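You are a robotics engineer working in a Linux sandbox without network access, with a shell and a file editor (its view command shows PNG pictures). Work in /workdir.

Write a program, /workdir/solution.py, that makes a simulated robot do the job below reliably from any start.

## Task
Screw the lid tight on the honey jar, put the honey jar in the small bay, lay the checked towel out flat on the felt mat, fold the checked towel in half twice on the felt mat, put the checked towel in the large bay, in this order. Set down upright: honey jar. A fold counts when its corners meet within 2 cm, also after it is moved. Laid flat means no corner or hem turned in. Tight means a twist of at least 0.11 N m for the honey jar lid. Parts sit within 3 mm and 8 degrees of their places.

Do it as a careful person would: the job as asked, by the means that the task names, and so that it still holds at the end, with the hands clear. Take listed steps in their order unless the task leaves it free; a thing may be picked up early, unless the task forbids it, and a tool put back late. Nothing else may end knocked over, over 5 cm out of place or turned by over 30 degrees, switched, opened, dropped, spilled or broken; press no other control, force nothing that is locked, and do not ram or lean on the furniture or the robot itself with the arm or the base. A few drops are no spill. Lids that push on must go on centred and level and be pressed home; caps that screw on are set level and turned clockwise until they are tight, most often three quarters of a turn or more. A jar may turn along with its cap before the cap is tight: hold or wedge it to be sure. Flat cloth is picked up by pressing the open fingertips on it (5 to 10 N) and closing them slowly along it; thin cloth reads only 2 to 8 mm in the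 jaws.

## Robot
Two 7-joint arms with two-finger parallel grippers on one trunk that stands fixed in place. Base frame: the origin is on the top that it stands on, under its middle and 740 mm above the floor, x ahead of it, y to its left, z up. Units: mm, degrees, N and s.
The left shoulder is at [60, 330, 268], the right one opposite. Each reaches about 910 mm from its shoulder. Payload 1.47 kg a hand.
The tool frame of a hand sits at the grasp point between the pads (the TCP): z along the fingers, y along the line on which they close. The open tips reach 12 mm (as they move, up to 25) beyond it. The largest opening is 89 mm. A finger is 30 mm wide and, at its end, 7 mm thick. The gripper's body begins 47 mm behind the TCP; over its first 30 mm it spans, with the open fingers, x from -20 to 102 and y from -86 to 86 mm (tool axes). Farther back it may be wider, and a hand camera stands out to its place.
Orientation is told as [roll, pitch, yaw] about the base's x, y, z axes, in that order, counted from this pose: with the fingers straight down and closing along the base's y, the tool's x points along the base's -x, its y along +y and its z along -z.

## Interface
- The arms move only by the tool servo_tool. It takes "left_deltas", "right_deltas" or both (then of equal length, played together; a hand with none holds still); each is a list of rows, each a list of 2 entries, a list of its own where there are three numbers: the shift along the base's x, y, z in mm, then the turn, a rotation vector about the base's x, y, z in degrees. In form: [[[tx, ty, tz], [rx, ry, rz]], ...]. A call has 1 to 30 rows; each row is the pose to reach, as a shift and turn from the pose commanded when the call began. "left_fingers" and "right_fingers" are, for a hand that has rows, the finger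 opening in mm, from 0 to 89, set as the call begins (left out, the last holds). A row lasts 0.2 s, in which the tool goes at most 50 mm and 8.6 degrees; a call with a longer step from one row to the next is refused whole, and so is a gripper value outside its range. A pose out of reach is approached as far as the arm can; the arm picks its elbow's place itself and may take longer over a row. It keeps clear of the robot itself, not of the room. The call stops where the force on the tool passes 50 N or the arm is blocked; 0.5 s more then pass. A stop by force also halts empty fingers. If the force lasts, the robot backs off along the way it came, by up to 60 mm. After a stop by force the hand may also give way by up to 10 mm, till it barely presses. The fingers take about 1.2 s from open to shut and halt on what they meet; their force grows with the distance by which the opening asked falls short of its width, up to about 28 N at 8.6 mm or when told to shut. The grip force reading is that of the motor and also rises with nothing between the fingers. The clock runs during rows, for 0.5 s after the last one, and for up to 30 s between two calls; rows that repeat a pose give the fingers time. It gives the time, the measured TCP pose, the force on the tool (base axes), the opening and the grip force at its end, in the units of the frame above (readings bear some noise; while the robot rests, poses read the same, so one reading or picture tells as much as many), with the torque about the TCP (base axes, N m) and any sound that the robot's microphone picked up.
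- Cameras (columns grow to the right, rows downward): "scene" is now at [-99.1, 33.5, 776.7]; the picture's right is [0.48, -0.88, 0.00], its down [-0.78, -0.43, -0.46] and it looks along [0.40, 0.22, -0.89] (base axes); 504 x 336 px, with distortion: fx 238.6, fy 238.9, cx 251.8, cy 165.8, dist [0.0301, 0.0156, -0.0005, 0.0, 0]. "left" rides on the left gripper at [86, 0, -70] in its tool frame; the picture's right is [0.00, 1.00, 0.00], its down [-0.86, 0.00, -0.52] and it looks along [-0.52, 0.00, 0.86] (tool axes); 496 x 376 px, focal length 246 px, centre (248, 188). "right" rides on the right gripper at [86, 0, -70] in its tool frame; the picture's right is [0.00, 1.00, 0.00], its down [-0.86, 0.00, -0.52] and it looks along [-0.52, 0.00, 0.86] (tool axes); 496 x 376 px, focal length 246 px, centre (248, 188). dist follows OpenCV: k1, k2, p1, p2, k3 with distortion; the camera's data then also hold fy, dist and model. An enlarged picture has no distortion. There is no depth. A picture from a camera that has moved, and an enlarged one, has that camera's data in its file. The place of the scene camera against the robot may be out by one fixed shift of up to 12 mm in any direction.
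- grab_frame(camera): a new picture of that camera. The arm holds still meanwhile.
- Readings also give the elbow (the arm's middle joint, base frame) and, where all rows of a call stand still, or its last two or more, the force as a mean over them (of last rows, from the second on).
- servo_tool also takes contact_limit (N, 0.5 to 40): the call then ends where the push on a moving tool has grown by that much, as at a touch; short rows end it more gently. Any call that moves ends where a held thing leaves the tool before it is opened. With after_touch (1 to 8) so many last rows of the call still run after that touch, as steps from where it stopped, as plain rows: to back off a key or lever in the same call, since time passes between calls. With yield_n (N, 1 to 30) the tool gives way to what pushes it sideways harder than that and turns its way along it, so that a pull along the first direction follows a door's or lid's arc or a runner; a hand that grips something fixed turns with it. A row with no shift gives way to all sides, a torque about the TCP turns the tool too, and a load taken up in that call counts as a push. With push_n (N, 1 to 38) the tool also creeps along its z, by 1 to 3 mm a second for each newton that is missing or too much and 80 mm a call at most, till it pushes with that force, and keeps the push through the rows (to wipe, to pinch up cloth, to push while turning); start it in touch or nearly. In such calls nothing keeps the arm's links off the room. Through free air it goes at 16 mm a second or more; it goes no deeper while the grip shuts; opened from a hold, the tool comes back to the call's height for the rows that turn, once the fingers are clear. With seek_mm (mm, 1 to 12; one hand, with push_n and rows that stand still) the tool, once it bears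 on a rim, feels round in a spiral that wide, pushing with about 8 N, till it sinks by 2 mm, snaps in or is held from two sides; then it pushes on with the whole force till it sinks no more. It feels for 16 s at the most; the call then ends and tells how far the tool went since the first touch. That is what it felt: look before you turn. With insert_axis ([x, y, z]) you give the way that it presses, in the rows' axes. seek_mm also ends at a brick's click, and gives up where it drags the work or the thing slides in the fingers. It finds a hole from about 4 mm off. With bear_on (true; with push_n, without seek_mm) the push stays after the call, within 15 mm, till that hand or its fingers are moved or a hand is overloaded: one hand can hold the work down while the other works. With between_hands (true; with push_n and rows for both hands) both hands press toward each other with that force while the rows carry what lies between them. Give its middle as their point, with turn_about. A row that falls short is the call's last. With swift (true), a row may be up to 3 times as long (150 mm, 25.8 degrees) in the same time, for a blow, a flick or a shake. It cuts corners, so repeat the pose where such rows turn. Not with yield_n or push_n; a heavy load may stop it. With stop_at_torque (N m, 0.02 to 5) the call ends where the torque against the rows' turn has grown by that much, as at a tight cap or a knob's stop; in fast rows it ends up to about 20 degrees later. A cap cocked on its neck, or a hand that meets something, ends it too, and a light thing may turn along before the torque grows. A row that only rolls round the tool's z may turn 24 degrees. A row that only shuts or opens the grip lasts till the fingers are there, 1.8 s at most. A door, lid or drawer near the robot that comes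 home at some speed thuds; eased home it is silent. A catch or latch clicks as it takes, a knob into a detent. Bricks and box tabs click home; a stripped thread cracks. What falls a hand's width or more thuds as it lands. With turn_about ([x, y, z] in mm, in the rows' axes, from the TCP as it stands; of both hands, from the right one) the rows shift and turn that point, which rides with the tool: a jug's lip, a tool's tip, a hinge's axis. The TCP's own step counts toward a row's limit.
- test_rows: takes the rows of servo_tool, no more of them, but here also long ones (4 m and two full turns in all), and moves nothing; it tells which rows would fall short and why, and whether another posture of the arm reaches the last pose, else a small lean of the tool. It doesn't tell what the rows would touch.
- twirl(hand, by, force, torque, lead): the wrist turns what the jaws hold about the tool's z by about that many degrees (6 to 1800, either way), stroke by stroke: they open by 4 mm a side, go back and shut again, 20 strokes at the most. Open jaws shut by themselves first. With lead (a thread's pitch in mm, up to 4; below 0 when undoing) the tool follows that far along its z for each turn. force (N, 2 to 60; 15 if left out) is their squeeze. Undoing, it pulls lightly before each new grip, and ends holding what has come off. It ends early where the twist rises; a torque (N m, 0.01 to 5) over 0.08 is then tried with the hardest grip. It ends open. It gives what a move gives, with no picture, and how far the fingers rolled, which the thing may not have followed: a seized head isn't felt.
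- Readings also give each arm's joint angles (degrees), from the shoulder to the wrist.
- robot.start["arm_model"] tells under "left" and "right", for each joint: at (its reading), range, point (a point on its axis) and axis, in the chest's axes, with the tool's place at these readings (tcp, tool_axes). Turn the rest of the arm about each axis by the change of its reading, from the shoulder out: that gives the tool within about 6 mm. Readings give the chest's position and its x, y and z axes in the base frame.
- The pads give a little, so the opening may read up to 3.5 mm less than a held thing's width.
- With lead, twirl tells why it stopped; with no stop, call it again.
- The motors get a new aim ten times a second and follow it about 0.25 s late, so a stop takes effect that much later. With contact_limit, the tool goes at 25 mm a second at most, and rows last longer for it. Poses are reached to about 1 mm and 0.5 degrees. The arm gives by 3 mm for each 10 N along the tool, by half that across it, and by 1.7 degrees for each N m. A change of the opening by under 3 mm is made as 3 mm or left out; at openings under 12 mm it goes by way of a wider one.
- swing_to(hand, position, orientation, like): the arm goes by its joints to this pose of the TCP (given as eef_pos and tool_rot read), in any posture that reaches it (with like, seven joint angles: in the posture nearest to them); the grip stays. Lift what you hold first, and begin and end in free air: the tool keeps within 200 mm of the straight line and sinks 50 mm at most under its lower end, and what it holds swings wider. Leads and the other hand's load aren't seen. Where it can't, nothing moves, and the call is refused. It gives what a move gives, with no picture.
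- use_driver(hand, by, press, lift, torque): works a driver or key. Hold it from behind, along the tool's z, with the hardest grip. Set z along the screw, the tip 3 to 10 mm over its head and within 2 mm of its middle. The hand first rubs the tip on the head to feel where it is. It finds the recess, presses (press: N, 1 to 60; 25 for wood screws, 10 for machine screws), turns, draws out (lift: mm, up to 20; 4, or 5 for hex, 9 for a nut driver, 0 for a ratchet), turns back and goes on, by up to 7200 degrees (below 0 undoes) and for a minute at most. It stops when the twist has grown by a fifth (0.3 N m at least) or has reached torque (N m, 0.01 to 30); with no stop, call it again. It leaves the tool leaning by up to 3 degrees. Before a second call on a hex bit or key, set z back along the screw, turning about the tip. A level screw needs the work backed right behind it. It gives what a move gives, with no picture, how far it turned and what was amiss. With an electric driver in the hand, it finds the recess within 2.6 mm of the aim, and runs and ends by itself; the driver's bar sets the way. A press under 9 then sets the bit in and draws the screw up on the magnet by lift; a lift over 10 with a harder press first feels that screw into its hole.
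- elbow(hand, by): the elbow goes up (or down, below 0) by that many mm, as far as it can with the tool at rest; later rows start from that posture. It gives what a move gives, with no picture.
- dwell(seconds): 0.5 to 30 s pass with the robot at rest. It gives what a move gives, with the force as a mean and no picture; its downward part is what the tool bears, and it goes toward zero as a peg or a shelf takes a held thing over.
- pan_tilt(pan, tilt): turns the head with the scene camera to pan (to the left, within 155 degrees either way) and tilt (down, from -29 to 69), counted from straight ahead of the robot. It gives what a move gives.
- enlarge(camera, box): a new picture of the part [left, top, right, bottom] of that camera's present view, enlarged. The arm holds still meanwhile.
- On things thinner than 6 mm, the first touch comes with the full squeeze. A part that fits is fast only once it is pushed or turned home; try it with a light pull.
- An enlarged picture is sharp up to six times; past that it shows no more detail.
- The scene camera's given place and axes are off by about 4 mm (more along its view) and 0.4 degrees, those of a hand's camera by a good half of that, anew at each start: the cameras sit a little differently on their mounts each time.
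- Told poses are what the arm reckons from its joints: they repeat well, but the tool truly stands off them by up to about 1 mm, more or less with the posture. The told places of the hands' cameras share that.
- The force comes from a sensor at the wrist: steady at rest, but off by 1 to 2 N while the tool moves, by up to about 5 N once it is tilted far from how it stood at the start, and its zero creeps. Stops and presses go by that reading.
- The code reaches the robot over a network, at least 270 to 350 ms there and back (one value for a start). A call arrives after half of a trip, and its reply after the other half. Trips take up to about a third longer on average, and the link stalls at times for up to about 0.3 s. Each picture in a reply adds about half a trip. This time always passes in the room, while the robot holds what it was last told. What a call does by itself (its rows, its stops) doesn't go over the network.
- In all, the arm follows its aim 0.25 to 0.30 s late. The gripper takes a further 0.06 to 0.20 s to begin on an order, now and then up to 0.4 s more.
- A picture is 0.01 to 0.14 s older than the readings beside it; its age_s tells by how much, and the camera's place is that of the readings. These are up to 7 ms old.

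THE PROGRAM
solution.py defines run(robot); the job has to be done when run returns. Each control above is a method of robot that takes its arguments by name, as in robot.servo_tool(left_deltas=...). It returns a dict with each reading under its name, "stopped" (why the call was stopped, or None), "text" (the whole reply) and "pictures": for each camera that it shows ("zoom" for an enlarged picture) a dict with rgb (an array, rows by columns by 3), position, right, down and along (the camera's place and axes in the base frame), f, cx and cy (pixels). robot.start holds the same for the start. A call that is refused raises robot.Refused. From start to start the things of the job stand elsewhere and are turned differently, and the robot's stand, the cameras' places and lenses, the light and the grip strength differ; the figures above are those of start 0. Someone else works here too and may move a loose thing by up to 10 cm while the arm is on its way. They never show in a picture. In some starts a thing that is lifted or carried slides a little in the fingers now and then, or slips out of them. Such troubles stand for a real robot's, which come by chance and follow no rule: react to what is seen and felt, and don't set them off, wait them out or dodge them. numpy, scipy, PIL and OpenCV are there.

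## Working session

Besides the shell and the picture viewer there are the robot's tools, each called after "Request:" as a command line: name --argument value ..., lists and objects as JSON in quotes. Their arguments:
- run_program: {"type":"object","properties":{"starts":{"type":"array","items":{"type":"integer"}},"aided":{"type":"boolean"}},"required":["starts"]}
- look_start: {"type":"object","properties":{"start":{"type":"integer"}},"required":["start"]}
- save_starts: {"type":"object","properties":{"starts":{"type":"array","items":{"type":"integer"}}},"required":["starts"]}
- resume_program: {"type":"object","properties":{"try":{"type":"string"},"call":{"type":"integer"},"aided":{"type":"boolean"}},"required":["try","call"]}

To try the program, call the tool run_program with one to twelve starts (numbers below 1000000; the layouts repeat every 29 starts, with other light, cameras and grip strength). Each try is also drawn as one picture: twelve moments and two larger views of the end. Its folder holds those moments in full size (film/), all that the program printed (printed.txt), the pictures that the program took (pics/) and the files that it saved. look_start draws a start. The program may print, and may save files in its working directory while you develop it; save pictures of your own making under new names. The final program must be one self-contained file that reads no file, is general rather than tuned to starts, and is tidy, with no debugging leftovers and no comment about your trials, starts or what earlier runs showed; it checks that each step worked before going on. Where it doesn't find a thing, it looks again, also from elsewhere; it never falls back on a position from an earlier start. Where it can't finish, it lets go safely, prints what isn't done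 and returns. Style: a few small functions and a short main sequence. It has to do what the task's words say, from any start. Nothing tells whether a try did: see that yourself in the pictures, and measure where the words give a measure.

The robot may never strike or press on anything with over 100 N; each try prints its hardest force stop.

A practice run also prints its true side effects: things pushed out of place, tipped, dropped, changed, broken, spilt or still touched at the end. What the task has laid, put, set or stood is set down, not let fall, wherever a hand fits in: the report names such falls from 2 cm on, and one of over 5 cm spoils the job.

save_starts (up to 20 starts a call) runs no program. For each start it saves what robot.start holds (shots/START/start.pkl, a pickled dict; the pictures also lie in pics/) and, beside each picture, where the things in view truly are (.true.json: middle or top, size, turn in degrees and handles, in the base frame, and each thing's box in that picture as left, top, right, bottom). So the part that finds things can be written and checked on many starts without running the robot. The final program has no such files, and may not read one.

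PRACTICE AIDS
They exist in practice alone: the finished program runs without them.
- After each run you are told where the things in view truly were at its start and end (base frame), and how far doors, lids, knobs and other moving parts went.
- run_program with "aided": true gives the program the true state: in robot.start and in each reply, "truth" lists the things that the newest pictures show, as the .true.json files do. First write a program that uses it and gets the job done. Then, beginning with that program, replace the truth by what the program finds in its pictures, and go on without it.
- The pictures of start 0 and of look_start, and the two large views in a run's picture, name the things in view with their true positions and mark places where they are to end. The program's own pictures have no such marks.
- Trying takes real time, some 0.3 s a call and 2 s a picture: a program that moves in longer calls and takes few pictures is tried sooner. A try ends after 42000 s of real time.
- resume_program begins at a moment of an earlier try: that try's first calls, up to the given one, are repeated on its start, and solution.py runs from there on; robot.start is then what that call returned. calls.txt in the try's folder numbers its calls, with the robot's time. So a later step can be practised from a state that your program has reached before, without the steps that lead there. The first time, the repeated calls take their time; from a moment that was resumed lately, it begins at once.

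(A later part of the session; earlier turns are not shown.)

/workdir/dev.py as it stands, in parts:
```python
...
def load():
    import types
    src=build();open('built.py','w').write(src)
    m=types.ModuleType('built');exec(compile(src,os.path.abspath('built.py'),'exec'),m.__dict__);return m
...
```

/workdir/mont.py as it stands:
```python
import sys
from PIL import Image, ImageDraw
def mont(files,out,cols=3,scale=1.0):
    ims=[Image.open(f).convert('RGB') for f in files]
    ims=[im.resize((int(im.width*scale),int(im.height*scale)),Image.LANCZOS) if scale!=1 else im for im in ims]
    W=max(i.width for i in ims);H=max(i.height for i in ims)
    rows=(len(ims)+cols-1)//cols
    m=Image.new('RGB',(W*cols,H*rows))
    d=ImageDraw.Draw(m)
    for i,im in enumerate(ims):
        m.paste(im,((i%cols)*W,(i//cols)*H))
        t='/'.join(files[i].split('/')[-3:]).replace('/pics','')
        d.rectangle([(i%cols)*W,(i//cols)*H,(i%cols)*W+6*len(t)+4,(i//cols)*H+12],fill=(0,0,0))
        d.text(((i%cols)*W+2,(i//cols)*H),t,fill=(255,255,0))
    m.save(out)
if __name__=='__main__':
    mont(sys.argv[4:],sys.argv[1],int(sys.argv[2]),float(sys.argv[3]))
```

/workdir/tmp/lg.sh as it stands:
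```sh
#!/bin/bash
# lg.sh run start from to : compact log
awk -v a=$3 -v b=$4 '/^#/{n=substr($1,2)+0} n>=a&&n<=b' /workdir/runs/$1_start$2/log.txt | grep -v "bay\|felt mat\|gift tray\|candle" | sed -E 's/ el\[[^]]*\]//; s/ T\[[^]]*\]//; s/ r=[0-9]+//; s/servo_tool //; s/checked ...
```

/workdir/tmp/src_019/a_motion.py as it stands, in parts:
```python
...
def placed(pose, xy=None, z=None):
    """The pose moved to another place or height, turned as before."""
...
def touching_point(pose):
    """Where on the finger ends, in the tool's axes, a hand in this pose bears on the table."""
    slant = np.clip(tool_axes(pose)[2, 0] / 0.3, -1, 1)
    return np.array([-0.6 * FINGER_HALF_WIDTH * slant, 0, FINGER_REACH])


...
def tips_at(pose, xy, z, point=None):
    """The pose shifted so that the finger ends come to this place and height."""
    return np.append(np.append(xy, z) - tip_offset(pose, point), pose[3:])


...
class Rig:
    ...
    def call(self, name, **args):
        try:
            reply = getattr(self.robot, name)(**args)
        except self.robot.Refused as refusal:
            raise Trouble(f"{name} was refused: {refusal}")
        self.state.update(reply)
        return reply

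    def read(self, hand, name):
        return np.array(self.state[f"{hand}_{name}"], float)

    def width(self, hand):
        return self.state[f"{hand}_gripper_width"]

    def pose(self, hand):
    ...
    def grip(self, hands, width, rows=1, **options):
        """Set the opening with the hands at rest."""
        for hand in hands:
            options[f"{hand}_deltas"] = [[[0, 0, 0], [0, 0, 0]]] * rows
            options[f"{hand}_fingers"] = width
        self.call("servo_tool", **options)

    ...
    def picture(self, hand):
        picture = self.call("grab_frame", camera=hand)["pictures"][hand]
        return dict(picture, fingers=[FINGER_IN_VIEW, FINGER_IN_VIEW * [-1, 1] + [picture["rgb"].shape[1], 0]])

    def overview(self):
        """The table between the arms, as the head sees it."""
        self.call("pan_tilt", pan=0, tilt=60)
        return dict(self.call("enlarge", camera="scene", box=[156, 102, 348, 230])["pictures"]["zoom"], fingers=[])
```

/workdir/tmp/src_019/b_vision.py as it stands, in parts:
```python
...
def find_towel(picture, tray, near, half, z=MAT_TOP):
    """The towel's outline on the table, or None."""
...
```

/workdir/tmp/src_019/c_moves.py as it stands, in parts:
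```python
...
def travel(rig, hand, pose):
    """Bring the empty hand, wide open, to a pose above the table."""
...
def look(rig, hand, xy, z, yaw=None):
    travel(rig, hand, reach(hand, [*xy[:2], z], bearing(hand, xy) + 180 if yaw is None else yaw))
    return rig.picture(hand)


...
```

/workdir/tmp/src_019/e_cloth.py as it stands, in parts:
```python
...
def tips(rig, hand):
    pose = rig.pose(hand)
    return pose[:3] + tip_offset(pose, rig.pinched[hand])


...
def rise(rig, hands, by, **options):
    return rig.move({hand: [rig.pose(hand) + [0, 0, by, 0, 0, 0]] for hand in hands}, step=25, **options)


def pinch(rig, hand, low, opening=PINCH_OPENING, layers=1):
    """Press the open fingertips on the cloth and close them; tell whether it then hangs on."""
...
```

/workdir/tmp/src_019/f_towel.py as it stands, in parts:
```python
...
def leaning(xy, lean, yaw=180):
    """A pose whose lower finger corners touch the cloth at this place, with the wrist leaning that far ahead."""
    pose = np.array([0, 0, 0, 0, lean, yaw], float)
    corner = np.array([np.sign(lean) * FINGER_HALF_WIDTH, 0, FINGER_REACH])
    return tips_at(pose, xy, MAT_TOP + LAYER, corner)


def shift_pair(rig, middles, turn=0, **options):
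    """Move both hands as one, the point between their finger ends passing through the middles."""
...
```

```bash
cd /workdir; for r in 023 024 025 026 027 028; do echo == $r; cat runs/${r}_start3/printed.txt | cut -c1-220; done; cat tmp/exp3_a.py; tmp/lg.sh 029 3 1 12
```

```text
== 023
12:51:31
pressed [[574, 343, -79], [580, -100, -71], [326, -101, 4], [340, 348, 4]] 0.79 7.0 w 88.3 71.3
dragged [[541, 313, 1], [534, -76, 3], [209, -99, 4], [227, 346, 4]] 0.94 35.0 w 88.3 71.3
TROUBLE stopped in row 2 (right hand): the held thing left the tool; the commanded pose is now the measured one ['go', 'rise', 'move']
12:53:48
== 024
13:33:48
{'kind': 'scoop', 'w': 58, 'thick': 3.0}
lever (np.float64(16.356312835889163), np.float64(7.8)) [490.2 119.8  25.3  -0.    2.2 270. ]
lever 45.333333333333336 (np.float64(29.76164943292323), np.float64(6.5)) [486.2 119.6  27.6  -0.1   2.7 270.1]
 [[511, 347, 6], [513, -106, 5], [512, -110, 4], [512, 347, 4]] 0.52 13.0 w 46.5 88.7
TROUBLE stopped in row 3 (left hand): the held thing left the tool; the commanded pose is now the measured one ['go', 'scoop', 'go', 'move']
13:34:58
== 025
13:36:18
{'kind': 'plain', 'w': 56, 'force': 22, 'inset': 12, 'lean': 0}
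closed [[541, 323, 1], [530, -85, 2], [513, -109, 4], [513, 342, 10]] 0.51 25.0 w 3.1 88.7
lifted [[563, 287, 1], [547, -59, 1], [513, -109, 4], [513, 342, 10]] 0.5 92.0 w 2.8 88.7
13:38:51
== 026
13:40:07
{'kind': 'plain', 'w': 50, 'force': 16, 'inset': 3, 'lean': 17}
closed [[540, 322, 1], [530, -87, 2], [514, -107, 4], [520, 336, 9]] 0.5 23.0 w 4.3 88.7
lifted [[562, 282, 1], [555, -46, 1], [514, -107, 4], [519, 336, 10]] 0.49 99.0 w 2.8 88.7
13:42:36
== 027
13:45:51
{'kind': 'scoop', 'w': 60, 'thick': 1.8, 'pin': False}
lever (np.float64(-9.913750759309059), np.float64(8.2)) [488.8 119.4  24.6  -0.    1.5 270. ]
closed [[518, 345, 6], [514, -103, 5], [513, -107, 4], [513, 344, 4]] 0.45 23.0 w 11.5 88.7
lifted [[554, 298, 1], [543, -49, 1], [513, -107, 4], [511, 343, 11]] 0.46 104.0 w 11.5 88.7
13:47:43
== 028
13:49:06
{'kind': 'scoop', 'w': 60, 'thick': 1.8}
lever (np.float64(-2.032658447848671), np.float64(8.5)) [488.5 119.9  24.5   0.    1.7 269.9]
lever 46.666666666666664 (np.float64(-3.4831025223562957), np.float64(8.399999999999999)) [481.6 119.7  27.4   0.2   2.1 270. ]
 [[512, 346, 6], [513, -105, 5], [512, -109, 4], [512, 346, 4]] 0.52 19.0 w 44.3 88.7
lever 33.33333333333333 (np.float64(-5.414824404852627), np.float64(6.7)) [476.3 119.8  28.6  -0.2   2.6 270. ]
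 [[512, 345, 6], [514, -104, 5], [513, -108, 4], [512, 345, 4]] 0.5 22.0 w 33.2 88.7
lever 20.0 (np.float64(5.00518947689516), np.float64(7.7)) [469.6 120.   28.9  -0.2   3.8 270.3]
 [[514, 341, 5], [515, -99, 5], [514, -103, 4], [513, 340, 4]] 0.48 22.0 w 20.1 88.7
closed [[514, 341, 5], [515, -99, 5], [514, -103, 4], [513, 340, 4]] 0.47 23.0 w 12.1 88.7
lifted [[540, 301, 1], [539, -53, 1], [514, -102, 4], [512, 337, 10]] 0.47 102.0 w 11.2 88.7
13:52:29
import numpy as np,json
from scipy.spatial.transform import Rotation as R
X,Y=np.eye(2)
def boxes(M):
    def box(c,size):
        c=np.array(c[:2]);return M.Box([c+np.array(size)/2*[a,b] for a in(1,-1) for b in(1,-1)])
    return box([315,160],M.MAT_SIZE),box([325,585],M.TRAY_SIZE)
def short(w): return 13*(max(w-22,0)/67)**2
def go(M,rig,spy):
    Q=json.load(open('/workdir/tmp/queue.json'));job=Q.pop(0);json.dump(Q,open('/workdir/tmp/queue.json','w'));M.print(job)
    mat,tray=boxes(M)
    def C():return np.array(spy.truth['checked towel']['own_corners'])
    def truth(tag=''):
        t=spy.truth['checked towel'];M.print(tag,C().astype(int).tolist(),t['lies_open'],t['top_z'],'w',rig.width('left'),rig.width('right'))
    def scoop_pose(inner,outward,yaw,w,tilt,z):
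        p=np.array([0,0,0,*(tilt*M.across(outward)),yaw]);A=M.tool_axes(p)
        s=-np.sign(A[:2,1]@outward)
        p[:3]=np.array([*inner,z])-A@[0,s*w/2,M.FINGER_REACH-short(w)];return p
    def lever(hand,outward,zero):
        F=rig.read(hand,'force')-zero[0];T=rig.read(hand,'ft_torque')-zero[1]
        T=T-np.cross(M.tool_axes(rig.pose(hand))[:,2]*0.022,F)
        return -1000*(T[:2]@M.across(outward))/max(F[2],1),F[2]
    def scoop(hand,edge,outward,yaw,w,thick,force=8,pin=True,gap=5):
        inner=edge+(gap-w)*outward;tilt=lambda w:np.degrees(np.arcsin(thick/(w+4)))
        low=scoop_pose(inner,outward,yaw,w,tilt(w),M.MAT_TOP+thick+1.5)
        M.travel(rig,hand,M.placed(low,z=130));rig.go(hand,M.placed(low,z=low[2]+20),fingers=w,rest=2)
        zero=rig.read(hand,'force'),rig.read(hand,'ft_torque')
        rig.go(hand,low,step=10);rig.grip([hand],w,rows=4,push_n=force);M.print('lever',lever(hand,outward,zero),rig.pose(hand))
        if pin:
            z=M.MAT_TOP+thick+1.5+rig.pose(hand)[2]-low[2]
            for v in np.linspace(w,20,4)[1:]:
                p=scoop_pose(inner,outward,yaw,v,min(tilt(v),7),z)
                rig.go(hand,p,fingers=float(v),step=4,push_n=force,may_stop=True);M.print('lever',v,lever(hand,outward,zero),rig.pose(hand));truth()
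        rig.grip([hand],0,rows=2,push_n=force);truth('closed')
        rig.pinched[hand]=np.array([0,0,M.FINGER_REACH]);M.rise(rig,[hand],14,may_stop=True)
    def plain(hand,low,w,force):
        M.travel(rig,hand,M.placed(low,z=130));M.press(rig,hand,M.placed(low,z=low[2]-short(w)+1),w,force);rig.grip([hand],w,rows=3,push_n=force)
        rig.grip([hand],0,rows=2,push_n=force);truth('closed');rig.pinched[hand]=M.touching_point(low);M.rise(rig,[hand],14,may_stop=True)
    if job['kind'] in('plain','scoop'):
        hem=np.array([512.,120]);c0=C()
        if job['kind']=='plain':plain('left',M.leaning(hem-job['inset']*X,job['lean']) if job['lean'] else M.pinching('left',hem-job['inset']*X,Y,180),job['w'],job['force'])
        else:scoop('left',hem,X,270,job['w'],job['thick'],job.get('force',8),job.get('pin',True))
        M.rise(rig,['left'],70,may_stop=True);truth('lifted')
        rig.call('enlarge',camera='left',box=[124,60,372,300])
        if (np.abs(c0[:,1]-120)-np.abs(C()[:,1]-120)).min()<22:return
        M.rise(rig,['left'],-60,may_stop=True)
        crease=np.array([349.,120]);o=M.find_towel(rig.overview(),tray,crease,150,6)
        crease[0]=o[np.abs(o[:,1]-120)<25,0].min();M.print('crease',crease)
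        low=M.leaning(crease+5*X,-17);low[5]=360
        M.travel(rig,'right',low+[-60,-120,120,0,0,0]);rig.go('right',low+[-25,0,75,0,0,0],fingers=44)
        M.pinch(rig,'right',low);truth('crease pinched')
        x,y,_=(M.tips(rig,'left')+M.tips(rig,'right'))/2
        M.shift_pair(rig,[[x,y,250]],step=30);truth('hang');M.print(M.tips(rig,'left'),M.tips(rig,'right'))
        rig.go('right',rig.pose('right')-[25,0,0,0,0,0],contact_limit=2,may_stop=True);truth('taut');M.print(M.tips(rig,'right'));rig.overview()
        x,y,_=(M.tips(rig,'left')+M.tips(rig,'right'))/2
        M.shift_pair(rig,[[x,y+110,240]],rest=2)
        M.shift_pair(rig,[[x,y-20,140],[x,y-130,40],[x,y-160,M.MAT_TOP+10]],step=25);truth('laid')
        rig.grip(M.HANDS,36,rows=3);M.rise(rig,M.HANDS,45,may_stop=True);M.rise(rig,M.HANDS,25,may_stop=True)
        rig.go('right',rig.pose('right')+[-30,-120,70,0,0,0]);M.look(rig,'left',(x+20,y-40),220,180);truth('end')

#1 t=341.5 swing_to travel<run   l [542.8 120.2 174.1] [ 0 0 -180] F[0.3 0.5 1. ] w=88.7/0.0 j7=24  * honey jar [479,583,37] yaw=-129 tilt=0  * honey jar lid [479,583,64] yaw=54 tilt=0  * [[511,348,6],[513,-106,5],[512,-110,4],[511,347,5]] open=0.52 top=11 
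#2 t=344.8 swing_to travel<run   r [394.2 80.1 153.3] [ 0 -28 0] F[0. 0. 0.1] w=88.7/0.1 j7=-95 
#3 t=346.6 press<pinch right=44  r [453.8 119.3 107.2] [ 0 -28 0] F[ 0.1 0. -0.1] w=44.0/0.0 j7=-100 
#4 t=348.2 press<pinch   r [453.4 120.5 33.6] [ 0 -28 0] F[ 0.1 -0.1 0. ] w=44.0/0.0 j7=-94 
#5 t=349.7 press<pinch push_n=7 right=44  r [456.7 122. 31. ] [ 0 -28 0] F[-2.9 -1.7 6.9] w=44.3/0.9 j7=-94 
#6 t=355.8 pinch<run push_n=7 right=0  r [458. 121.1 31.9] [ 0 -28 0] F[-0.9 -2.3 8. ] w=4.3/5.1 j7=-94  * [[523,324,6],[522,-82,5],[521,-86,4],[517,333,6]] open=0.47 top=44 
#7 t=357.0 rise<pinch   r [456.5 120.5 41.1] [ 0 -28 0] F[ 0.2 0. -0.3] w=4.0/4.2 j7=-95  * [[524,322,6],[522,-82,5],[521,-86,4],[518,331,6]] open=0.47 top=52 >>> top pinched [[524,322,6],[522,-82,5],[521,-86,4],[518,331,6]] 0.47 52.0 w 88.7 4.0 
#8 t=358.7 run<<module>   r [418.9 120.3 103. ] [ 0 -28 0] F[ 0.3 -0.2 -0.4] w=4.0/4.9 j7=-94  * [[533,285,5],[531,-50,5],[531,-54,4],[528,295,5]] open=0.43 top=113 >>> top lifted [[533,285,5],[531,-50,5],[531,-54,4],[528,295,5]] 0.43 113.0 w 88.7 4.0 
#9 t=358.7 grab_frame run<<module> camera=left  * [[533,285,5],[531,-50,5],[531,-53,4],[528,295,5]] open=0.43 top=113 
#10 t=361.1 press<pinch left=44  l [517.6 120.1 104.2] [ 0 0 180] F[0.2 0.5 0.8] w=43.7/0.1 j7=24 
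#11 t=362.6 press<pinch   l [518.7 119.6 29.4] [ 0 0 180] F[0.1 0.9 0.8] w=43.7/0.0 j7=24  * [[533,285,5],[531,-50,5],[531,-53,4],[528,295,5]] open=0.43 top=110 
#12 t=364.0 press<pinch push_n=7 left=44  l [518.5 119.5 26.6] [ 0 0 180] F[-3.3 2.4 9.4] w=44.3/1.8 j7=24  * [[533,285,5],[531,-50,5],[531,-53,4],[528,295,5]] open=0.43 top=108 
```

```bash
cd /workdir; cp tmp/exp3.py tmp/exp3_b.py; cat > tmp/exp3.py <<'EOF'
import numpy as np,json
from scipy.spatial.transform import Rotation as R
X,Y=np.eye(2)
def boxes(M):
    def box(c,size):
        c=np.array(c[:2]);return M.Box([c+np.array(size)/2*[a,b] for a in(1,-1) for b in(1,-1)])
    return box([315,160],M.MAT_SIZE),box([325,585],M.TRAY_SIZE)
def short(w): return 13*(max(w-22,0)/67)**2
def d(x=0,y=0,z=0,rx=0,ry=0,rz=0):return np.array([x,y,z,rx,ry,rz],float)
def go(M,rig,spy):
    Q=json.load(open('/workdir/tmp/queue.json'));job=Q.pop(0);json.dump(Q,open('/workdir/tmp/queue.json','w'));M.print(job)
    mat,tray=boxes(M)
    def C():return np.array(spy.truth['checked towel']['own_corners'])
    def truth(tag=''):
        t=spy.truth['checked towel'];M.print(tag,str(C().astype(int).tolist()).replace(' ',''),t['lies_open'],t['top_z'],'w',rig.width('left'),rig.width('right'))
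    def lean_back(xy,lean,yaw=360):
        p=M.leaning(xy,-lean);p[5]=yaw;return p
    if job['kind']=='pinch':
        hem=np.array([512.,job.get('y',120)]);h='right';w=job.get('w',44);f=job.get('f',7)
        low=lean_back(hem-job['d']*X,job['lean'])
        rig.go(h,M.placed(low,z=low[2]+25),fingers=w);rig.go(h,low,step=30)
        rig.grip([h],w,rows=3,push_n=f);rig.grip([h],0,rows=2,push_n=f);truth('closed')
        M.rise(rig,[h],job.get('up',110),may_stop=True);truth('lifted')
        if job.get('pic'):rig.picture('left')
EOF
cat > tmp/queue.json <<'EOF'
[{"kind":"pinch","d":60,"lean":0.01},{"kind":"pinch","d":12,"lean":28},{"kind":"pinch","d":32,"lean":28},{"kind":"pinch","d":52,"lean":28,"y":130}]
EOF
head -5 runs/029_start3/calls.txt; sed -n '163,170p' runs/029_start3/calls.txt | cut -c1-150
```

```text
1 4.1 s swing_to
2 8.5 s swing_to
3 8.8 s grab_frame
4 11.5 s swing_to
5 11.9 s grab_frame
163 338.6 s servo_tool
164 338.9 s grab_frame
165 341.5 s swing_to
166 344.8 s swing_to
167 346.6 s servo_tool
168 348.2 s servo_tool
169 349.7 s servo_tool
170 355.8 s servo_tool
```

Request:
resume_program --try "029_start3" --call 167 --aided true

```text
start 3: the program ran to its end; ended at 355 s after 5 calls; force stops 0; side effects: none; picture: runs/030_start3/film.png
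truly, at the start (base frame, mm): honey jar middle [442.0, -174.0, 31.0], turned -157.0 degrees; honey jar lid middle [188.0, -174.0, 6.0], turned -61.0 degrees; small bay top [477.0, 585.0, 6.0], turned 90.0 degrees; checked towel middle [339.0, 221.0, 26.0], its own corners [[237.0, 115.0, 5.0], [281.0, 251.0, 4.0], [437.0, 284.0, 4.0], [399.0, 149.0, 22.0]], 25% lying open; felt mat top [315.0, 160.0, 3.0], turned 90.0 degrees; large bay top [280.0, 585.0, 6.0], turned 90.0 degrees; gift tray middle [325.0, 585.0, 20.0], turned -90.0 degrees
truly, at the end (base frame, mm): honey jar middle [479.0, 583.0, 37.0], turned -129.0 degrees; honey jar lid middle [479.0, 583.0, 64.0], turned 54.0 degrees; small bay top [477.0, 585.0, 6.0], turned 90.0 degrees; checked towel middle [437.0, 121.0, 4.0], its own corners [[511.0, 348.0, 6.0], [513.0, -106.0, 5.0], [512.0, -110.0, 4.0], [511.0, 347.0, 5.0]], 52% lying open; felt mat top [315.0, 160.0, 3.0], turned 90.0 degrees; large bay top [280.0, 585.0, 6.0], turned 90.0 degrees
14:13:28
{'kind': 'pinch', 'd': 60, 'lean': 0.01}
closed [[511,348,6],[513,-106,5],[512,-110,4],[511,347,5]] 0.52 11.0 w 88.7 0.0
lifted [[511,348,6],[513,-106,5],[512,-110,4],[511,347,5]] 0.52 11.0 w 88.7 0.0
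14:13:47
```

Request:
resume_program --try "029_start3" --call 167 --aided true

```text
start 3: the program ran to its end; ended at 357 s after 5 calls; force stops 0; side effects: gift towel is still touched; picture: runs/031_start3/film.png
truly, at the start (base frame, mm): honey jar middle [442.0, -174.0, 31.0], turned -157.0 degrees; honey jar lid middle [188.0, -174.0, 6.0], turned -61.0 degrees; small bay top [477.0, 585.0, 6.0], turned 90.0 degrees; checked towel middle [339.0, 221.0, 26.0], its own corners [[237.0, 115.0, 5.0], [281.0, 251.0, 4.0], [437.0, 284.0, 4.0], [399.0, 149.0, 22.0]], 25% lying open; felt mat top [315.0, 160.0, 3.0], turned 90.0 degrees; large bay top [280.0, 585.0, 6.0], turned 90.0 degrees; gift tray middle [325.0, 585.0, 20.0], turned -90.0 degrees
truly, at the end (base frame, mm): honey jar middle [479.0, 583.0, 37.0], turned -129.0 degrees; honey jar lid middle [479.0, 583.0, 64.0], turned 54.0 degrees; small bay top [477.0, 585.0, 6.0], turned 90.0 degrees; checked towel middle [459.0, 122.0, 22.0], its own corners [[575.0, 271.0, 1.0], [554.0, -40.0, 1.0], [533.0, -86.0, 4.0], [520.0, 335.0, 10.0]], 46% lying open; felt mat top [315.0, 160.0, 3.0], turned 90.0 degrees; large bay top [280.0, 585.0, 6.0], turned 90.0 degrees
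14:14:50
{'kind': 'pinch', 'd': 12, 'lean': 28}
closed [[534,324,3],[534,-81,5],[533,-86,4],[521,336,7]] 0.48 26.0 w 88.7 3.7
lifted [[575,271,1],[553,-41,1],[533,-86,4],[520,335,10]] 0.46 123.0 w 88.7 2.5
14:16:16
```

Request:
resume_program --try "029_start3" --call 167 --aided true

```text
start 3: the program ran to its end; ended at 359 s after 5 calls; force stops 0; side effects: gift towel is still touched; picture: runs/032_start3/film.png
truly, at the start (base frame, mm): honey jar middle [442.0, -174.0, 31.0], turned -157.0 degrees; honey jar lid middle [188.0, -174.0, 6.0], turned -61.0 degrees; small bay top [477.0, 585.0, 6.0], turned 90.0 degrees; checked towel middle [339.0, 221.0, 26.0], its own corners [[237.0, 115.0, 5.0], [281.0, 251.0, 4.0], [437.0, 284.0, 4.0], [399.0, 149.0, 22.0]], 25% lying open; felt mat top [315.0, 160.0, 3.0], turned 90.0 degrees; large bay top [280.0, 585.0, 6.0], turned 90.0 degrees; gift tray middle [325.0, 585.0, 20.0], turned -90.0 degrees
truly, at the end (base frame, mm): honey jar middle [479.0, 583.0, 37.0], turned -129.0 degrees; honey jar lid middle [479.0, 583.0, 64.0], turned 54.0 degrees; small bay top [477.0, 585.0, 6.0], turned 90.0 degrees; checked towel middle [459.0, 122.0, 24.0], its own corners [[580.0, 261.0, 1.0], [564.0, -23.0, 1.0], [525.0, -91.0, 4.0], [518.0, 335.0, 10.0]], 46% lying open; felt mat top [315.0, 160.0, 3.0], turned 90.0 degrees; large bay top [280.0, 585.0, 6.0], turned 90.0 degrees
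14:18:01
{'kind': 'pinch', 'd': 32, 'lean': 28}
closed [[523,331,5],[530,-81,4],[525,-91,4],[519,336,4]] 0.48 30.0 w 88.7 3.7
lifted [[580,261,1],[564,-23,1],[525,-91,4],[518,335,10]] 0.46 134.0 w 88.7 2.8
14:20:13
```

Request:
resume_program --try "029_start3" --call 167 --aided true

```text
start 3: the program ran to its end; ended at 359 s after 5 calls; force stops 0; side effects: gift towel is still touched; picture: runs/033_start3/film.png
truly, at the start (base frame, mm): honey jar middle [442.0, -174.0, 31.0], turned -157.0 degrees; honey jar lid middle [188.0, -174.0, 6.0], turned -61.0 degrees; small bay top [477.0, 585.0, 6.0], turned 90.0 degrees; checked towel middle [339.0, 221.0, 26.0], its own corners [[237.0, 115.0, 5.0], [281.0, 251.0, 4.0], [437.0, 284.0, 4.0], [399.0, 149.0, 22.0]], 25% lying open; felt mat top [315.0, 160.0, 3.0], turned 90.0 degrees; large bay top [280.0, 585.0, 6.0], turned 90.0 degrees; gift tray middle [325.0, 585.0, 20.0], turned -90.0 degrees
truly, at the end (base frame, mm): honey jar middle [479.0, 583.0, 37.0], turned -129.0 degrees; honey jar lid middle [479.0, 583.0, 64.0], turned 54.0 degrees; small bay top [477.0, 585.0, 6.0], turned 90.0 degrees; checked towel middle [455.0, 116.0, 28.0], its own corners [[567.0, 233.0, 1.0], [556.0, -35.0, 1.0], [512.0, -109.0, 4.0], [512.0, 339.0, 10.0]], 43% lying open; felt mat top [315.0, 160.0, 3.0], turned 90.0 degrees; large bay top [280.0, 585.0, 6.0], turned 90.0 degrees
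14:21:52
{'kind': 'pinch', 'd': 52, 'lean': 28, 'y': 130}
closed [[533,320,2],[523,-87,4],[512,-109,4],[512,339,11]] 0.49 31.0 w 88.7 5.9
lifted [[567,233,1],[556,-35,1],[512,-109,4],[512,339,10]] 0.43 135.0 w 88.7 1.9
14:23:13
```

```bash
cd /workdir; tmp/lg.sh 030 3 1 12; cat >> tmp/exp3.py <<'EOF'
    def finger_pose(near,lean,yaw=180):
        # near corner of the finger ends at this place
        p=np.array([0,0,0,0,lean,yaw],float)
        return M.tips_at(p,near,M.MAT_TOP+3,np.array([-15 if yaw==180 else 15,0,M.FINGER_REACH]))
    if job['kind']=='drag':
        hem=np.array([512.,job.get('y',120)]);h='left';w=job.get('w',44);f=job.get('f',7)
        a=hem-job['over']*X;b=a-job['drag']*X
        low=finger_pose(a,job['l0'])
        if rig.pose('right')[1]>0:rig.go('right',rig.pose('right')+d(-90,-130,40))
        rig.go(h,M.placed(low,z=low[2]+15),fingers=w);rig.go(h,low,step=30)
        rig.grip([h],w,rows=3,push_n=job.get('f0',4));p=rig.pose(h);M.print(p-low)
        rig.go(h,p-d(job['drag']),step=4,push_n=job.get('f0',4));truth('dragged');rig.call('enlarge',camera='left',box=[164,130,332,290])
        p=rig.pose(h);rig.go(h,p+finger_pose(b,job['l1'])-finger_pose(b,job['l0']),turn=4,push_n=f,rest=2)
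        rig.grip([h],0,rows=2,push_n=f);truth('closed');rig.call('enlarge',camera='left',box=[164,130,332,290])
        M.rise(rig,[h],14,may_stop=True);M.rise(rig,[h],job.get('up',90),may_stop=True);truth('lifted');rig.picture('left')
EOF
cat > tmp/queue.json <<'EOF'
[{"kind":"drag","over":10,"drag":14,"l0":-6,"l1":5}]
EOF
```

```text
#1 t=348.8 run<<module> right=44  r [463.6 119.9 65.6] [ 0 -6 0] F[0.2 0. 0.1] w=44.0/0.1 j7=-127  ! right hand out of reach,approached as far as the arm can: row 4 (row 4: the arm would meet the other arm; short by 11.0 mm and 6.0 degrees)  * honey jar [479,583,37] yaw=-129 tilt=0  * honey jar lid [479,583,64] yaw=54 tilt=0  * [[511,348,6],[513,-106,5],[512,-110,4],[511,347,5]] open=0.52 top=11 
#2 t=349.8 run<<module>   r [463.9 119.9 64.5] [ 0 -6 0] F[ 0.1 -0.1 0.2] w=44.0/0.0 j7=-127  ! right hand out of reach,approached as far as the arm can: row 1 (row 1: the arm would meet the other arm; short by 17.0 mm and 3.0 degrees) 
#3 t=351.3 run<<module> push_n=7 right=44  r [465.6 120.3 55.2] [ 0 -6 0] F[-0.1 -0.1 0.3] w=44.0/0.1 j7=-127 
#4 t=353.4 run<<module> push_n=7 right=0  r [465.3 120.4 49. ] [ 0 -6 0] F[ 0. -0.2 0.3] w=0.0/16.2 j7=-127 >>> closed [[511,348,6],[513,-106,5],[512,-110,4],[511,347,5]] 0.52 11.0 w 88.7 0.0 
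#5 t=354.5 rise<run   r [465.3 120.2 51.5] [ 0 -6 0] F[-0.1 0. -0.1] w=0.0/16.3 j7=-127  ! right hand out of reach,approached as far as the arm can: row 1 (row 1: the arm would meet the other arm; short by 19.0 mm and 0.0 degrees) >>> lifted [[511,348,6],[513,-106,5],[512,-110,4],[511,347,5]] 0.52 11.0 w 88.7 0.0 
```

Request:
resume_program --try "029_start3" --call 165 --aided true

```text
start 3: the program ran to its end; ended at 360 s after 11 calls; force stops 0; side effects: gift towel is still touched; picture: runs/034_start3/film.png
truly, at the start (base frame, mm): honey jar middle [442.0, -174.0, 31.0], turned -157.0 degrees; honey jar lid middle [188.0, -174.0, 6.0], turned -61.0 degrees; small bay top [477.0, 585.0, 6.0], turned 90.0 degrees; checked towel middle [339.0, 221.0, 26.0], its own corners [[237.0, 115.0, 5.0], [281.0, 251.0, 4.0], [437.0, 284.0, 4.0], [399.0, 149.0, 22.0]], 25% lying open; felt mat top [315.0, 160.0, 3.0], turned 90.0 degrees; large bay top [280.0, 585.0, 6.0], turned 90.0 degrees; gift tray middle [325.0, 585.0, 20.0], turned -90.0 degrees
truly, at the end (base frame, mm): honey jar middle [479.0, 583.0, 37.0], turned -129.0 degrees; honey jar lid middle [479.0, 583.0, 64.0], turned 54.0 degrees; small bay top [477.0, 585.0, 6.0], turned 90.0 degrees; checked towel middle [452.0, 119.0, 20.0], its own corners [[568.0, 264.0, 1.0], [550.0, -36.0, 1.0], [524.0, -97.0, 4.0], [519.0, 335.0, 10.0]], 47% lying open; felt mat top [315.0, 160.0, 3.0], turned 90.0 degrees
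14:30:17
{'kind': 'drag', 'over': 10, 'drag': 14, 'l0': -6, 'l1': 5}
[ 0.8 -0.5 -1.3  0.1 -0.1 -0.1]
dragged [[512,346,6],[513,-104,5],[512,-110,4],[511,347,4]] 0.52 15.0 w 44.0 88.7
closed [[525,327,6],[527,-88,5],[524,-97,4],[520,336,5]] 0.5 25.0 w 2.8 88.7
lifted [[568,264,1],[550,-36,1],[524,-97,4],[519,335,10]] 0.47 118.0 w 2.8 88.7
14:33:14
```

```bash
cd /workdir; tmp/lg.sh 034 3 1 12; ls runs/034_start3/my; python3 mont.py tmp/m.png 3 1.0 runs/034_start3/my/*.png
```

```text
#1 t=343.4 run<<module> left=44  l [513.2 120. 46.2] [ 0 6 180] F[0.1 0.7 0.5] w=44.0/0.0 j7=28  * honey jar [479,583,37] yaw=-129 tilt=0  * honey jar lid [479,583,64] yaw=54 tilt=0  * [[511,348,6],[513,-106,5],[512,-110,4],[511,347,5]] open=0.52 top=11 
#2 t=344.5 run<<module>   l [515.2 119.3 33. ] [ 0 6 180] F[0. 0.6 0.7] w=44.0/0.0 j7=29 
#3 t=346.0 run<<module> push_n=4 left=44  l [515.2 119.5 30.6] [ 0 6 180] F[-0.8 1.6 3.9] w=44.0/0.1 j7=29 >>> [ 0.8 -0.5 -1.3 0.1 -0.1 -0.1] 
#4 t=347.8 run<<module> push_n=4  l [502.8 119.4 30.1] [ 0 6 180] F[2. 1. 3.6] w=44.0/0.0 j7=30  * [[512,346,6],[513,-104,5],[512,-110,4],[511,347,4]] open=0.52 top=15 >>> dragged [[512,346,6],[513,-104,5],[512,-110,4],[511,347,4]] 0.52 15.0 w 44.0 88.7 
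#5 t=347.8 enlarge run<<module> camera=left box=[164,130,332,290] 
#6 t=350.2 run<<module> push_n=7  l [507.4 119.2 28.7] [ 0 -5 180] F[-0.7 1.5 8.3] w=44.3/0.8 j7=23 
#7 t=356.2 run<<module> push_n=7 left=0  l [507.6 119.4 29.7] [ 0 -5 180] F[-0.8 0.5 8.3] w=2.8/7.8 j7=22  * [[525,327,6],[527,-88,5],[524,-97,4],[520,336,5]] open=0.5 top=25 >>> closed [[525,327,6],[527,-88,5],[524,-97,4],[520,336,5]] 0.5 25.0 w 2.8 88.7 
#8 t=356.2 enlarge run<<module> camera=left box=[164,130,332,290]  * [[525,327,6],[527,-88,5],[524,-97,4],[520,336,6]] open=0.5 top=25 
#9 t=357.9 rise<run   l [505.6 120.2 39.7] [ 0 -5 180] F[-0.2 1.1 0.7] w=2.8/7.4 j7=22  * [[525,327,6],[527,-87,5],[524,-97,4],[520,336,6]] open=0.49 top=32 
#10 t=359.6 rise<run   l [505.4 120.3 129.7] [ 0 -5 180] F[-0.1 1. 0.6] w=2.8/7.3 j7=23  * [[568,264,1],[550,-36,1],[524,-97,4],[519,335,10]] open=0.47 top=118 >>> lifted [[568,264,1],[550,-36,1],[524,-97,4],[519,335,10]] 0.47 118.0 w 2.8 88.7 
#11 t=359.6 grab_frame run<<module> camera=left  * [[568,264,1],[550,-36,1],[524,-97,4],[519,335,10]] open=0.47 top=119 
005_zoom.json
005_zoom.png
008_zoom.json
008_zoom.png
011_left.json
011_left.png
```

View /workdir/tmp/m.png

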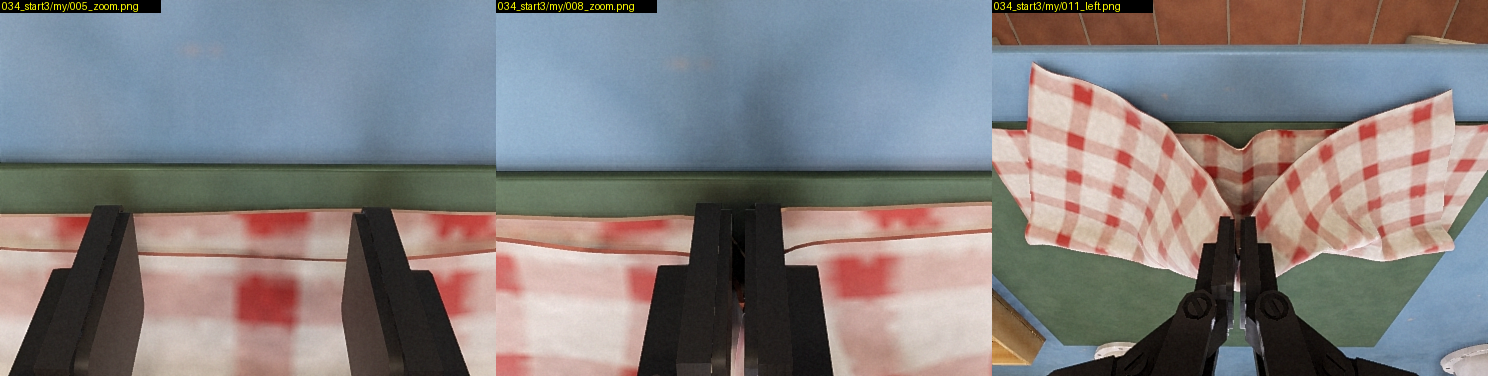

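```bash
cd /workdir; cat >> tmp/exp3.py <<'EOF'
    def finish(y0=120):
        crease=np.array([349.,y0]);o=M.find_towel(rig.overview(),tray,crease,150,6)
        crease[0]=o[np.abs(o[:,1]-y0)<25,0].min();M.print('crease',crease)
        low=lean_back(crease+7*X,17)
        M.travel(rig,'right',low+[-60,-120,120,0,0,0]);rig.go('right',low+[-25,0,75,0,0,0],fingers=44)
        M.pinch(rig,'right',low);truth('crease pinched')
        x,y,_=(M.tips(rig,'left')+M.tips(rig,'right'))/2
        M.shift_pair(rig,[[x,y,80]],step=30);M.print(M.tips(rig,'left'),M.tips(rig,'right'))
        rig.go('right',rig.pose('right')-[25,0,0,0,0,0],contact_limit=1.5,may_stop=True);truth('taut');M.print(M.tips(rig,'right'))
        x,y,_=(M.tips(rig,'left')+M.tips(rig,'right'))/2
        M.shift_pair(rig,[[x-20,y,250]],step=30);truth('hang');rig.picture('left');x-=20
        M.shift_pair(rig,[[x,y+110,240]],rest=2)
        M.shift_pair(rig,[[x,y-20,140],[x,y-130,40],[x,y-160,M.MAT_TOP+10]],step=25);truth('laid')
        rig.grip(M.HANDS,36,rows=3);M.rise(rig,M.HANDS,45,may_stop=True);M.rise(rig,M.HANDS,25,may_stop=True)
        rig.go('right',rig.pose('right')+[-30,-120,70,0,0,0]);M.look(rig,'left',(x+20,y-40),220,180);truth('end')
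    if job['kind']=='rock':
        hem=np.array([512.,job.get('y',120)]);h='left';w=job.get('w',44);f=job.get('f',7);c0=C()
        a=hem-job['over']*X
        low=finger_pose(a,job['l0'])
        rig.go(h,M.placed(low,z=low[2]+15),fingers=w);rig.go(h,low,step=30)
        rig.grip([h],w,rows=3,push_n=job.get('f0',4));p=rig.pose(h)
        rig.go(h,p-d(job['drag']),step=6,push_n=job.get('f0',4));truth('dragged')
        low=M.leaning(hem-job['far']*X,job['l1'])
        rig.go(h,low,turn=6,push_n=f,rest=2);rig.call('enlarge',camera='left',box=[164,130,332,290])
        rig.grip([h],0,rows=2,push_n=f);truth('closed');rig.call('enlarge',camera='left',box=[164,130,332,290]);rig.pinched[h]=M.touching_point(low)
        M.rise(rig,[h],14,may_stop=True);M.rise(rig,[h],40,may_stop=True);truth('lifted');rig.picture('left')
        if (np.abs(c0[:,1]-120)-np.abs(C()[:,1]-120)).min()<22:return
        M.rise(rig,[h],-40,may_stop=True);finish()
EOF
cat > tmp/queue.json <<'EOF'
[{"kind":"rock","over":9,"drag":24,"l0":-7,"l1":16,"far":5}]
EOF
```

```text
(no output)
```

Request:
resume_program --try "029_start3" --call 165 --aided true

```text
start 3: the program crashed; ended at 360 s after 14 calls; force stops 0; side effects: gift towel is still touched; picture: runs/035_start3/film.png
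truly, at the start (base frame, mm): honey jar middle [442.0, -174.0, 31.0], turned -157.0 degrees; honey jar lid middle [188.0, -174.0, 6.0], turned -61.0 degrees; small bay top [477.0, 585.0, 6.0], turned 90.0 degrees; checked towel middle [339.0, 221.0, 26.0], its own corners [[237.0, 115.0, 5.0], [281.0, 251.0, 4.0], [437.0, 284.0, 4.0], [399.0, 149.0, 22.0]], 25% lying open; felt mat top [315.0, 160.0, 3.0], turned 90.0 degrees; large bay top [280.0, 585.0, 6.0], turned 90.0 degrees; gift tray middle [325.0, 585.0, 20.0], turned -90.0 degrees
truly, at the end (base frame, mm): honey jar middle [479.0, 583.0, 37.0], turned -129.0 degrees; checked towel middle [441.0, 121.0, 7.0], its own corners [[528.0, 315.0, 6.0], [530.0, -73.0, 5.0], [529.0, -80.0, 4.0], [527.0, 317.0, 5.0]], 46% lying open; felt mat top [315.0, 160.0, 3.0], turned 90.0 degrees
14:35:20
{'kind': 'rock', 'over': 9, 'drag': 24, 'l0': -7, 'l1': 16, 'far': 5}
dragged [[512,344,6],[514,-103,5],[512,-110,4],[511,347,5]] 0.52 19.0 w 44.0 88.7
closed [[525,324,6],[525,-85,5],[524,-92,4],[524,327,5]] 0.49 28.0 w 4.3 88.7
lifted [[528,315,6],[530,-73,5],[529,-80,4],[527,317,5]] 0.46 72.0 w 4.0 88.7
Traceback (most recent call last):
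  File "solution.py", line 8, in run
    try:exp3.go(M,rig,spy)
        ~~~~~~~^^^^^^^^^^^
  File "/workdir/tmp/exp3.py", line 67, in go
    M.rise(rig,[h],-40,may_stop=True);finish()
                                      ~~~~~~^^
  File "/workdir/tmp/exp3.py", line 42, in finish
    crease[0]=o[np.abs(o[:,1]-y0)<25,0].min();M.print('crease',crease)
                       ~^^^^^
TypeError: 'NoneType' object is not subscriptable
```

```bash
cd /workdir; python3 mont.py tmp/m.png 3 1.0 runs/035_start3/my/*.png
```

```text
(no output)
```

View /workdir/tmp/m.png

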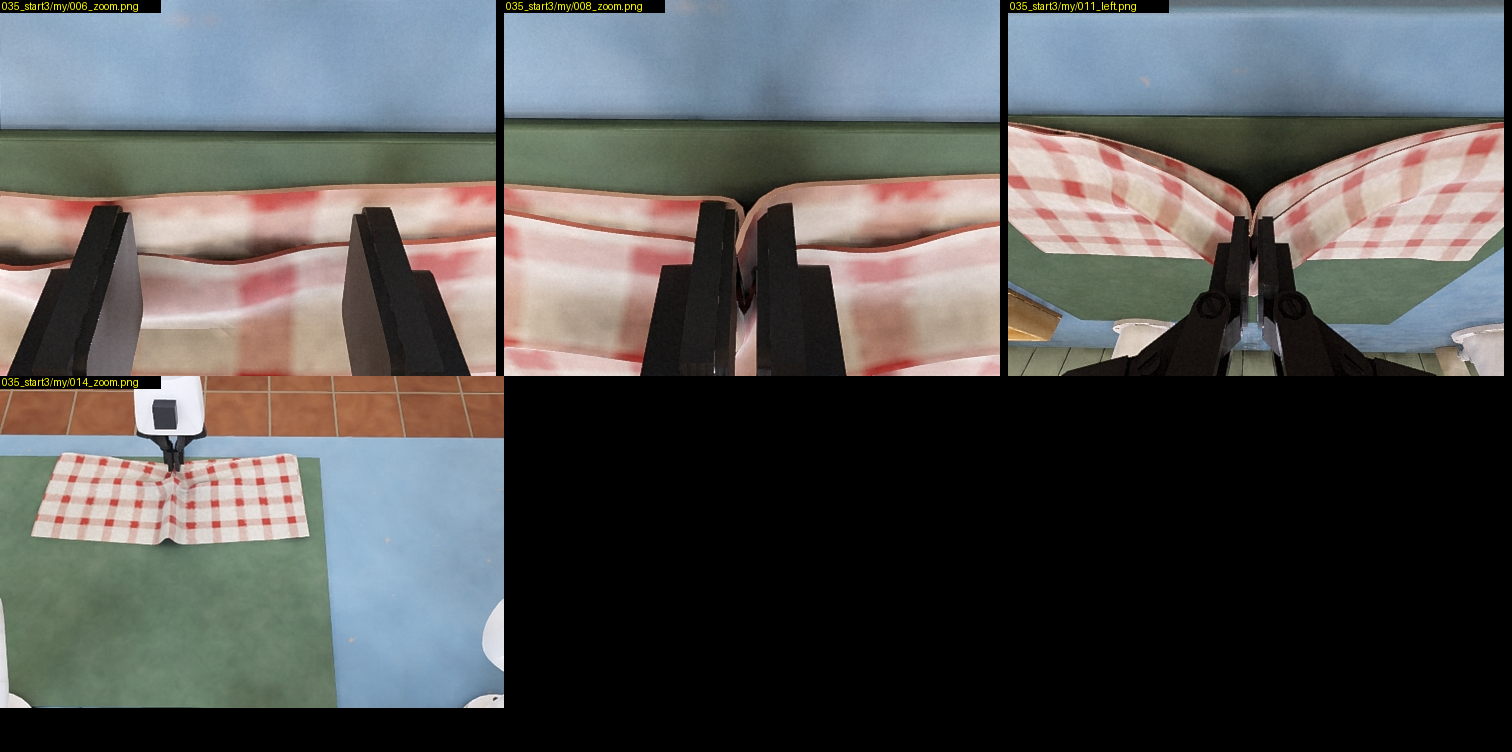

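```bash
cd /workdir; tail -4 runs/035_start3/calls.txt; python3 - <<'EOF'
s=open('tmp/exp3.py').read()
s=s.replace("o=M.find_towel(rig.overview(),tray,crease,150,6)","o=M.find_towel(rig.overview(),tray,crease+[30,-100],300,6)").replace("crease[0]=o[np.abs(o[:,1]-y0)<25,0].min();M.print('crease',crease)","crease[0]=np.median(o[(np.abs(np.abs(o[:,1]-y0)-30)<10)&(o[:,0]<420),0]);M.print('crease',crease)")
s+='''    if job['kind']=='finish':
        rig.pinched['left']=M.touching_point(rig.pose('left'));finish()
'''
open('tmp/exp3.py','w').write(s)
EOF
echo '[{"kind":"finish"}]' > tmp/queue.json
```

```text
176 356.7 s grab_frame
177 358.1 s servo_tool
178 359.5 s pan_tilt
179 359.8 s enlarge
```

Request:
resume_program --try "035_start3" --call 177 --aided true

```text
start 3: the program ran to its end; ended at 396 s after 22 calls; force stops 0; side effects: none; picture: runs/036_start3/film.png
truly, at the start (base frame, mm): honey jar middle [442.0, -174.0, 31.0], turned -157.0 degrees; honey jar lid middle [188.0, -174.0, 6.0], turned -61.0 degrees; small bay top [477.0, 585.0, 6.0], turned 90.0 degrees; checked towel middle [339.0, 221.0, 26.0], its own corners [[237.0, 115.0, 5.0], [281.0, 251.0, 4.0], [437.0, 284.0, 4.0], [399.0, 149.0, 22.0]], 25% lying open; felt mat top [315.0, 160.0, 3.0], turned 90.0 degrees; large bay top [280.0, 585.0, 6.0], turned 90.0 degrees; gift tray middle [325.0, 585.0, 20.0], turned -90.0 degrees
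truly, at the end (base frame, mm): honey jar middle [479.0, 583.0, 37.0], turned -129.0 degrees; honey jar lid middle [479.0, 583.0, 64.0], turned 54.0 degrees; small bay top [477.0, 585.0, 6.0], turned 90.0 degrees; checked towel middle [398.0, 50.0, 7.0], its own corners [[456.0, 169.0, 10.0], [468.0, 158.0, 5.0], [469.0, 168.0, 7.0], [464.0, 167.0, 12.0]], 26% lying open; felt mat top [315.0, 160.0, 3.0], turned 90.0 degrees; large bay top [280.0, 585.0, 6.0], turned 90.0 degrees
14:43:58
{'kind': 'finish'}
crease [352. 120.]
crease pinched [[511,314,6],[512,-74,5],[510,-81,4],[511,316,5]] 0.45 45.0 w 4.0 4.7
[497.8 120.9  80.5] [366.3 119.6  79. ]
taut [[502,282,6],[501,-43,5],[500,-50,4],[503,284,5]] 0.37 110.0 w 4.0 4.7
[357.7 119.7  78.8]
hang [[452,137,47],[456,112,44],[464,121,40],[460,128,43]] 0.06 281.0 w 4.0 4.7
laid [[454,170,10],[468,158,5],[469,168,7],[463,167,13]] 0.24 44.0 w 4.0 4.7
end [[456,169,10],[468,158,5],[469,168,7],[464,167,12]] 0.26 22.0 w 88.7 36.0
14:50:01
```

```bash
cd /workdir; python3 mont.py tmp/m.png 3 1.0 runs/036_start3/my/*.png
```

```text
(no output)
```

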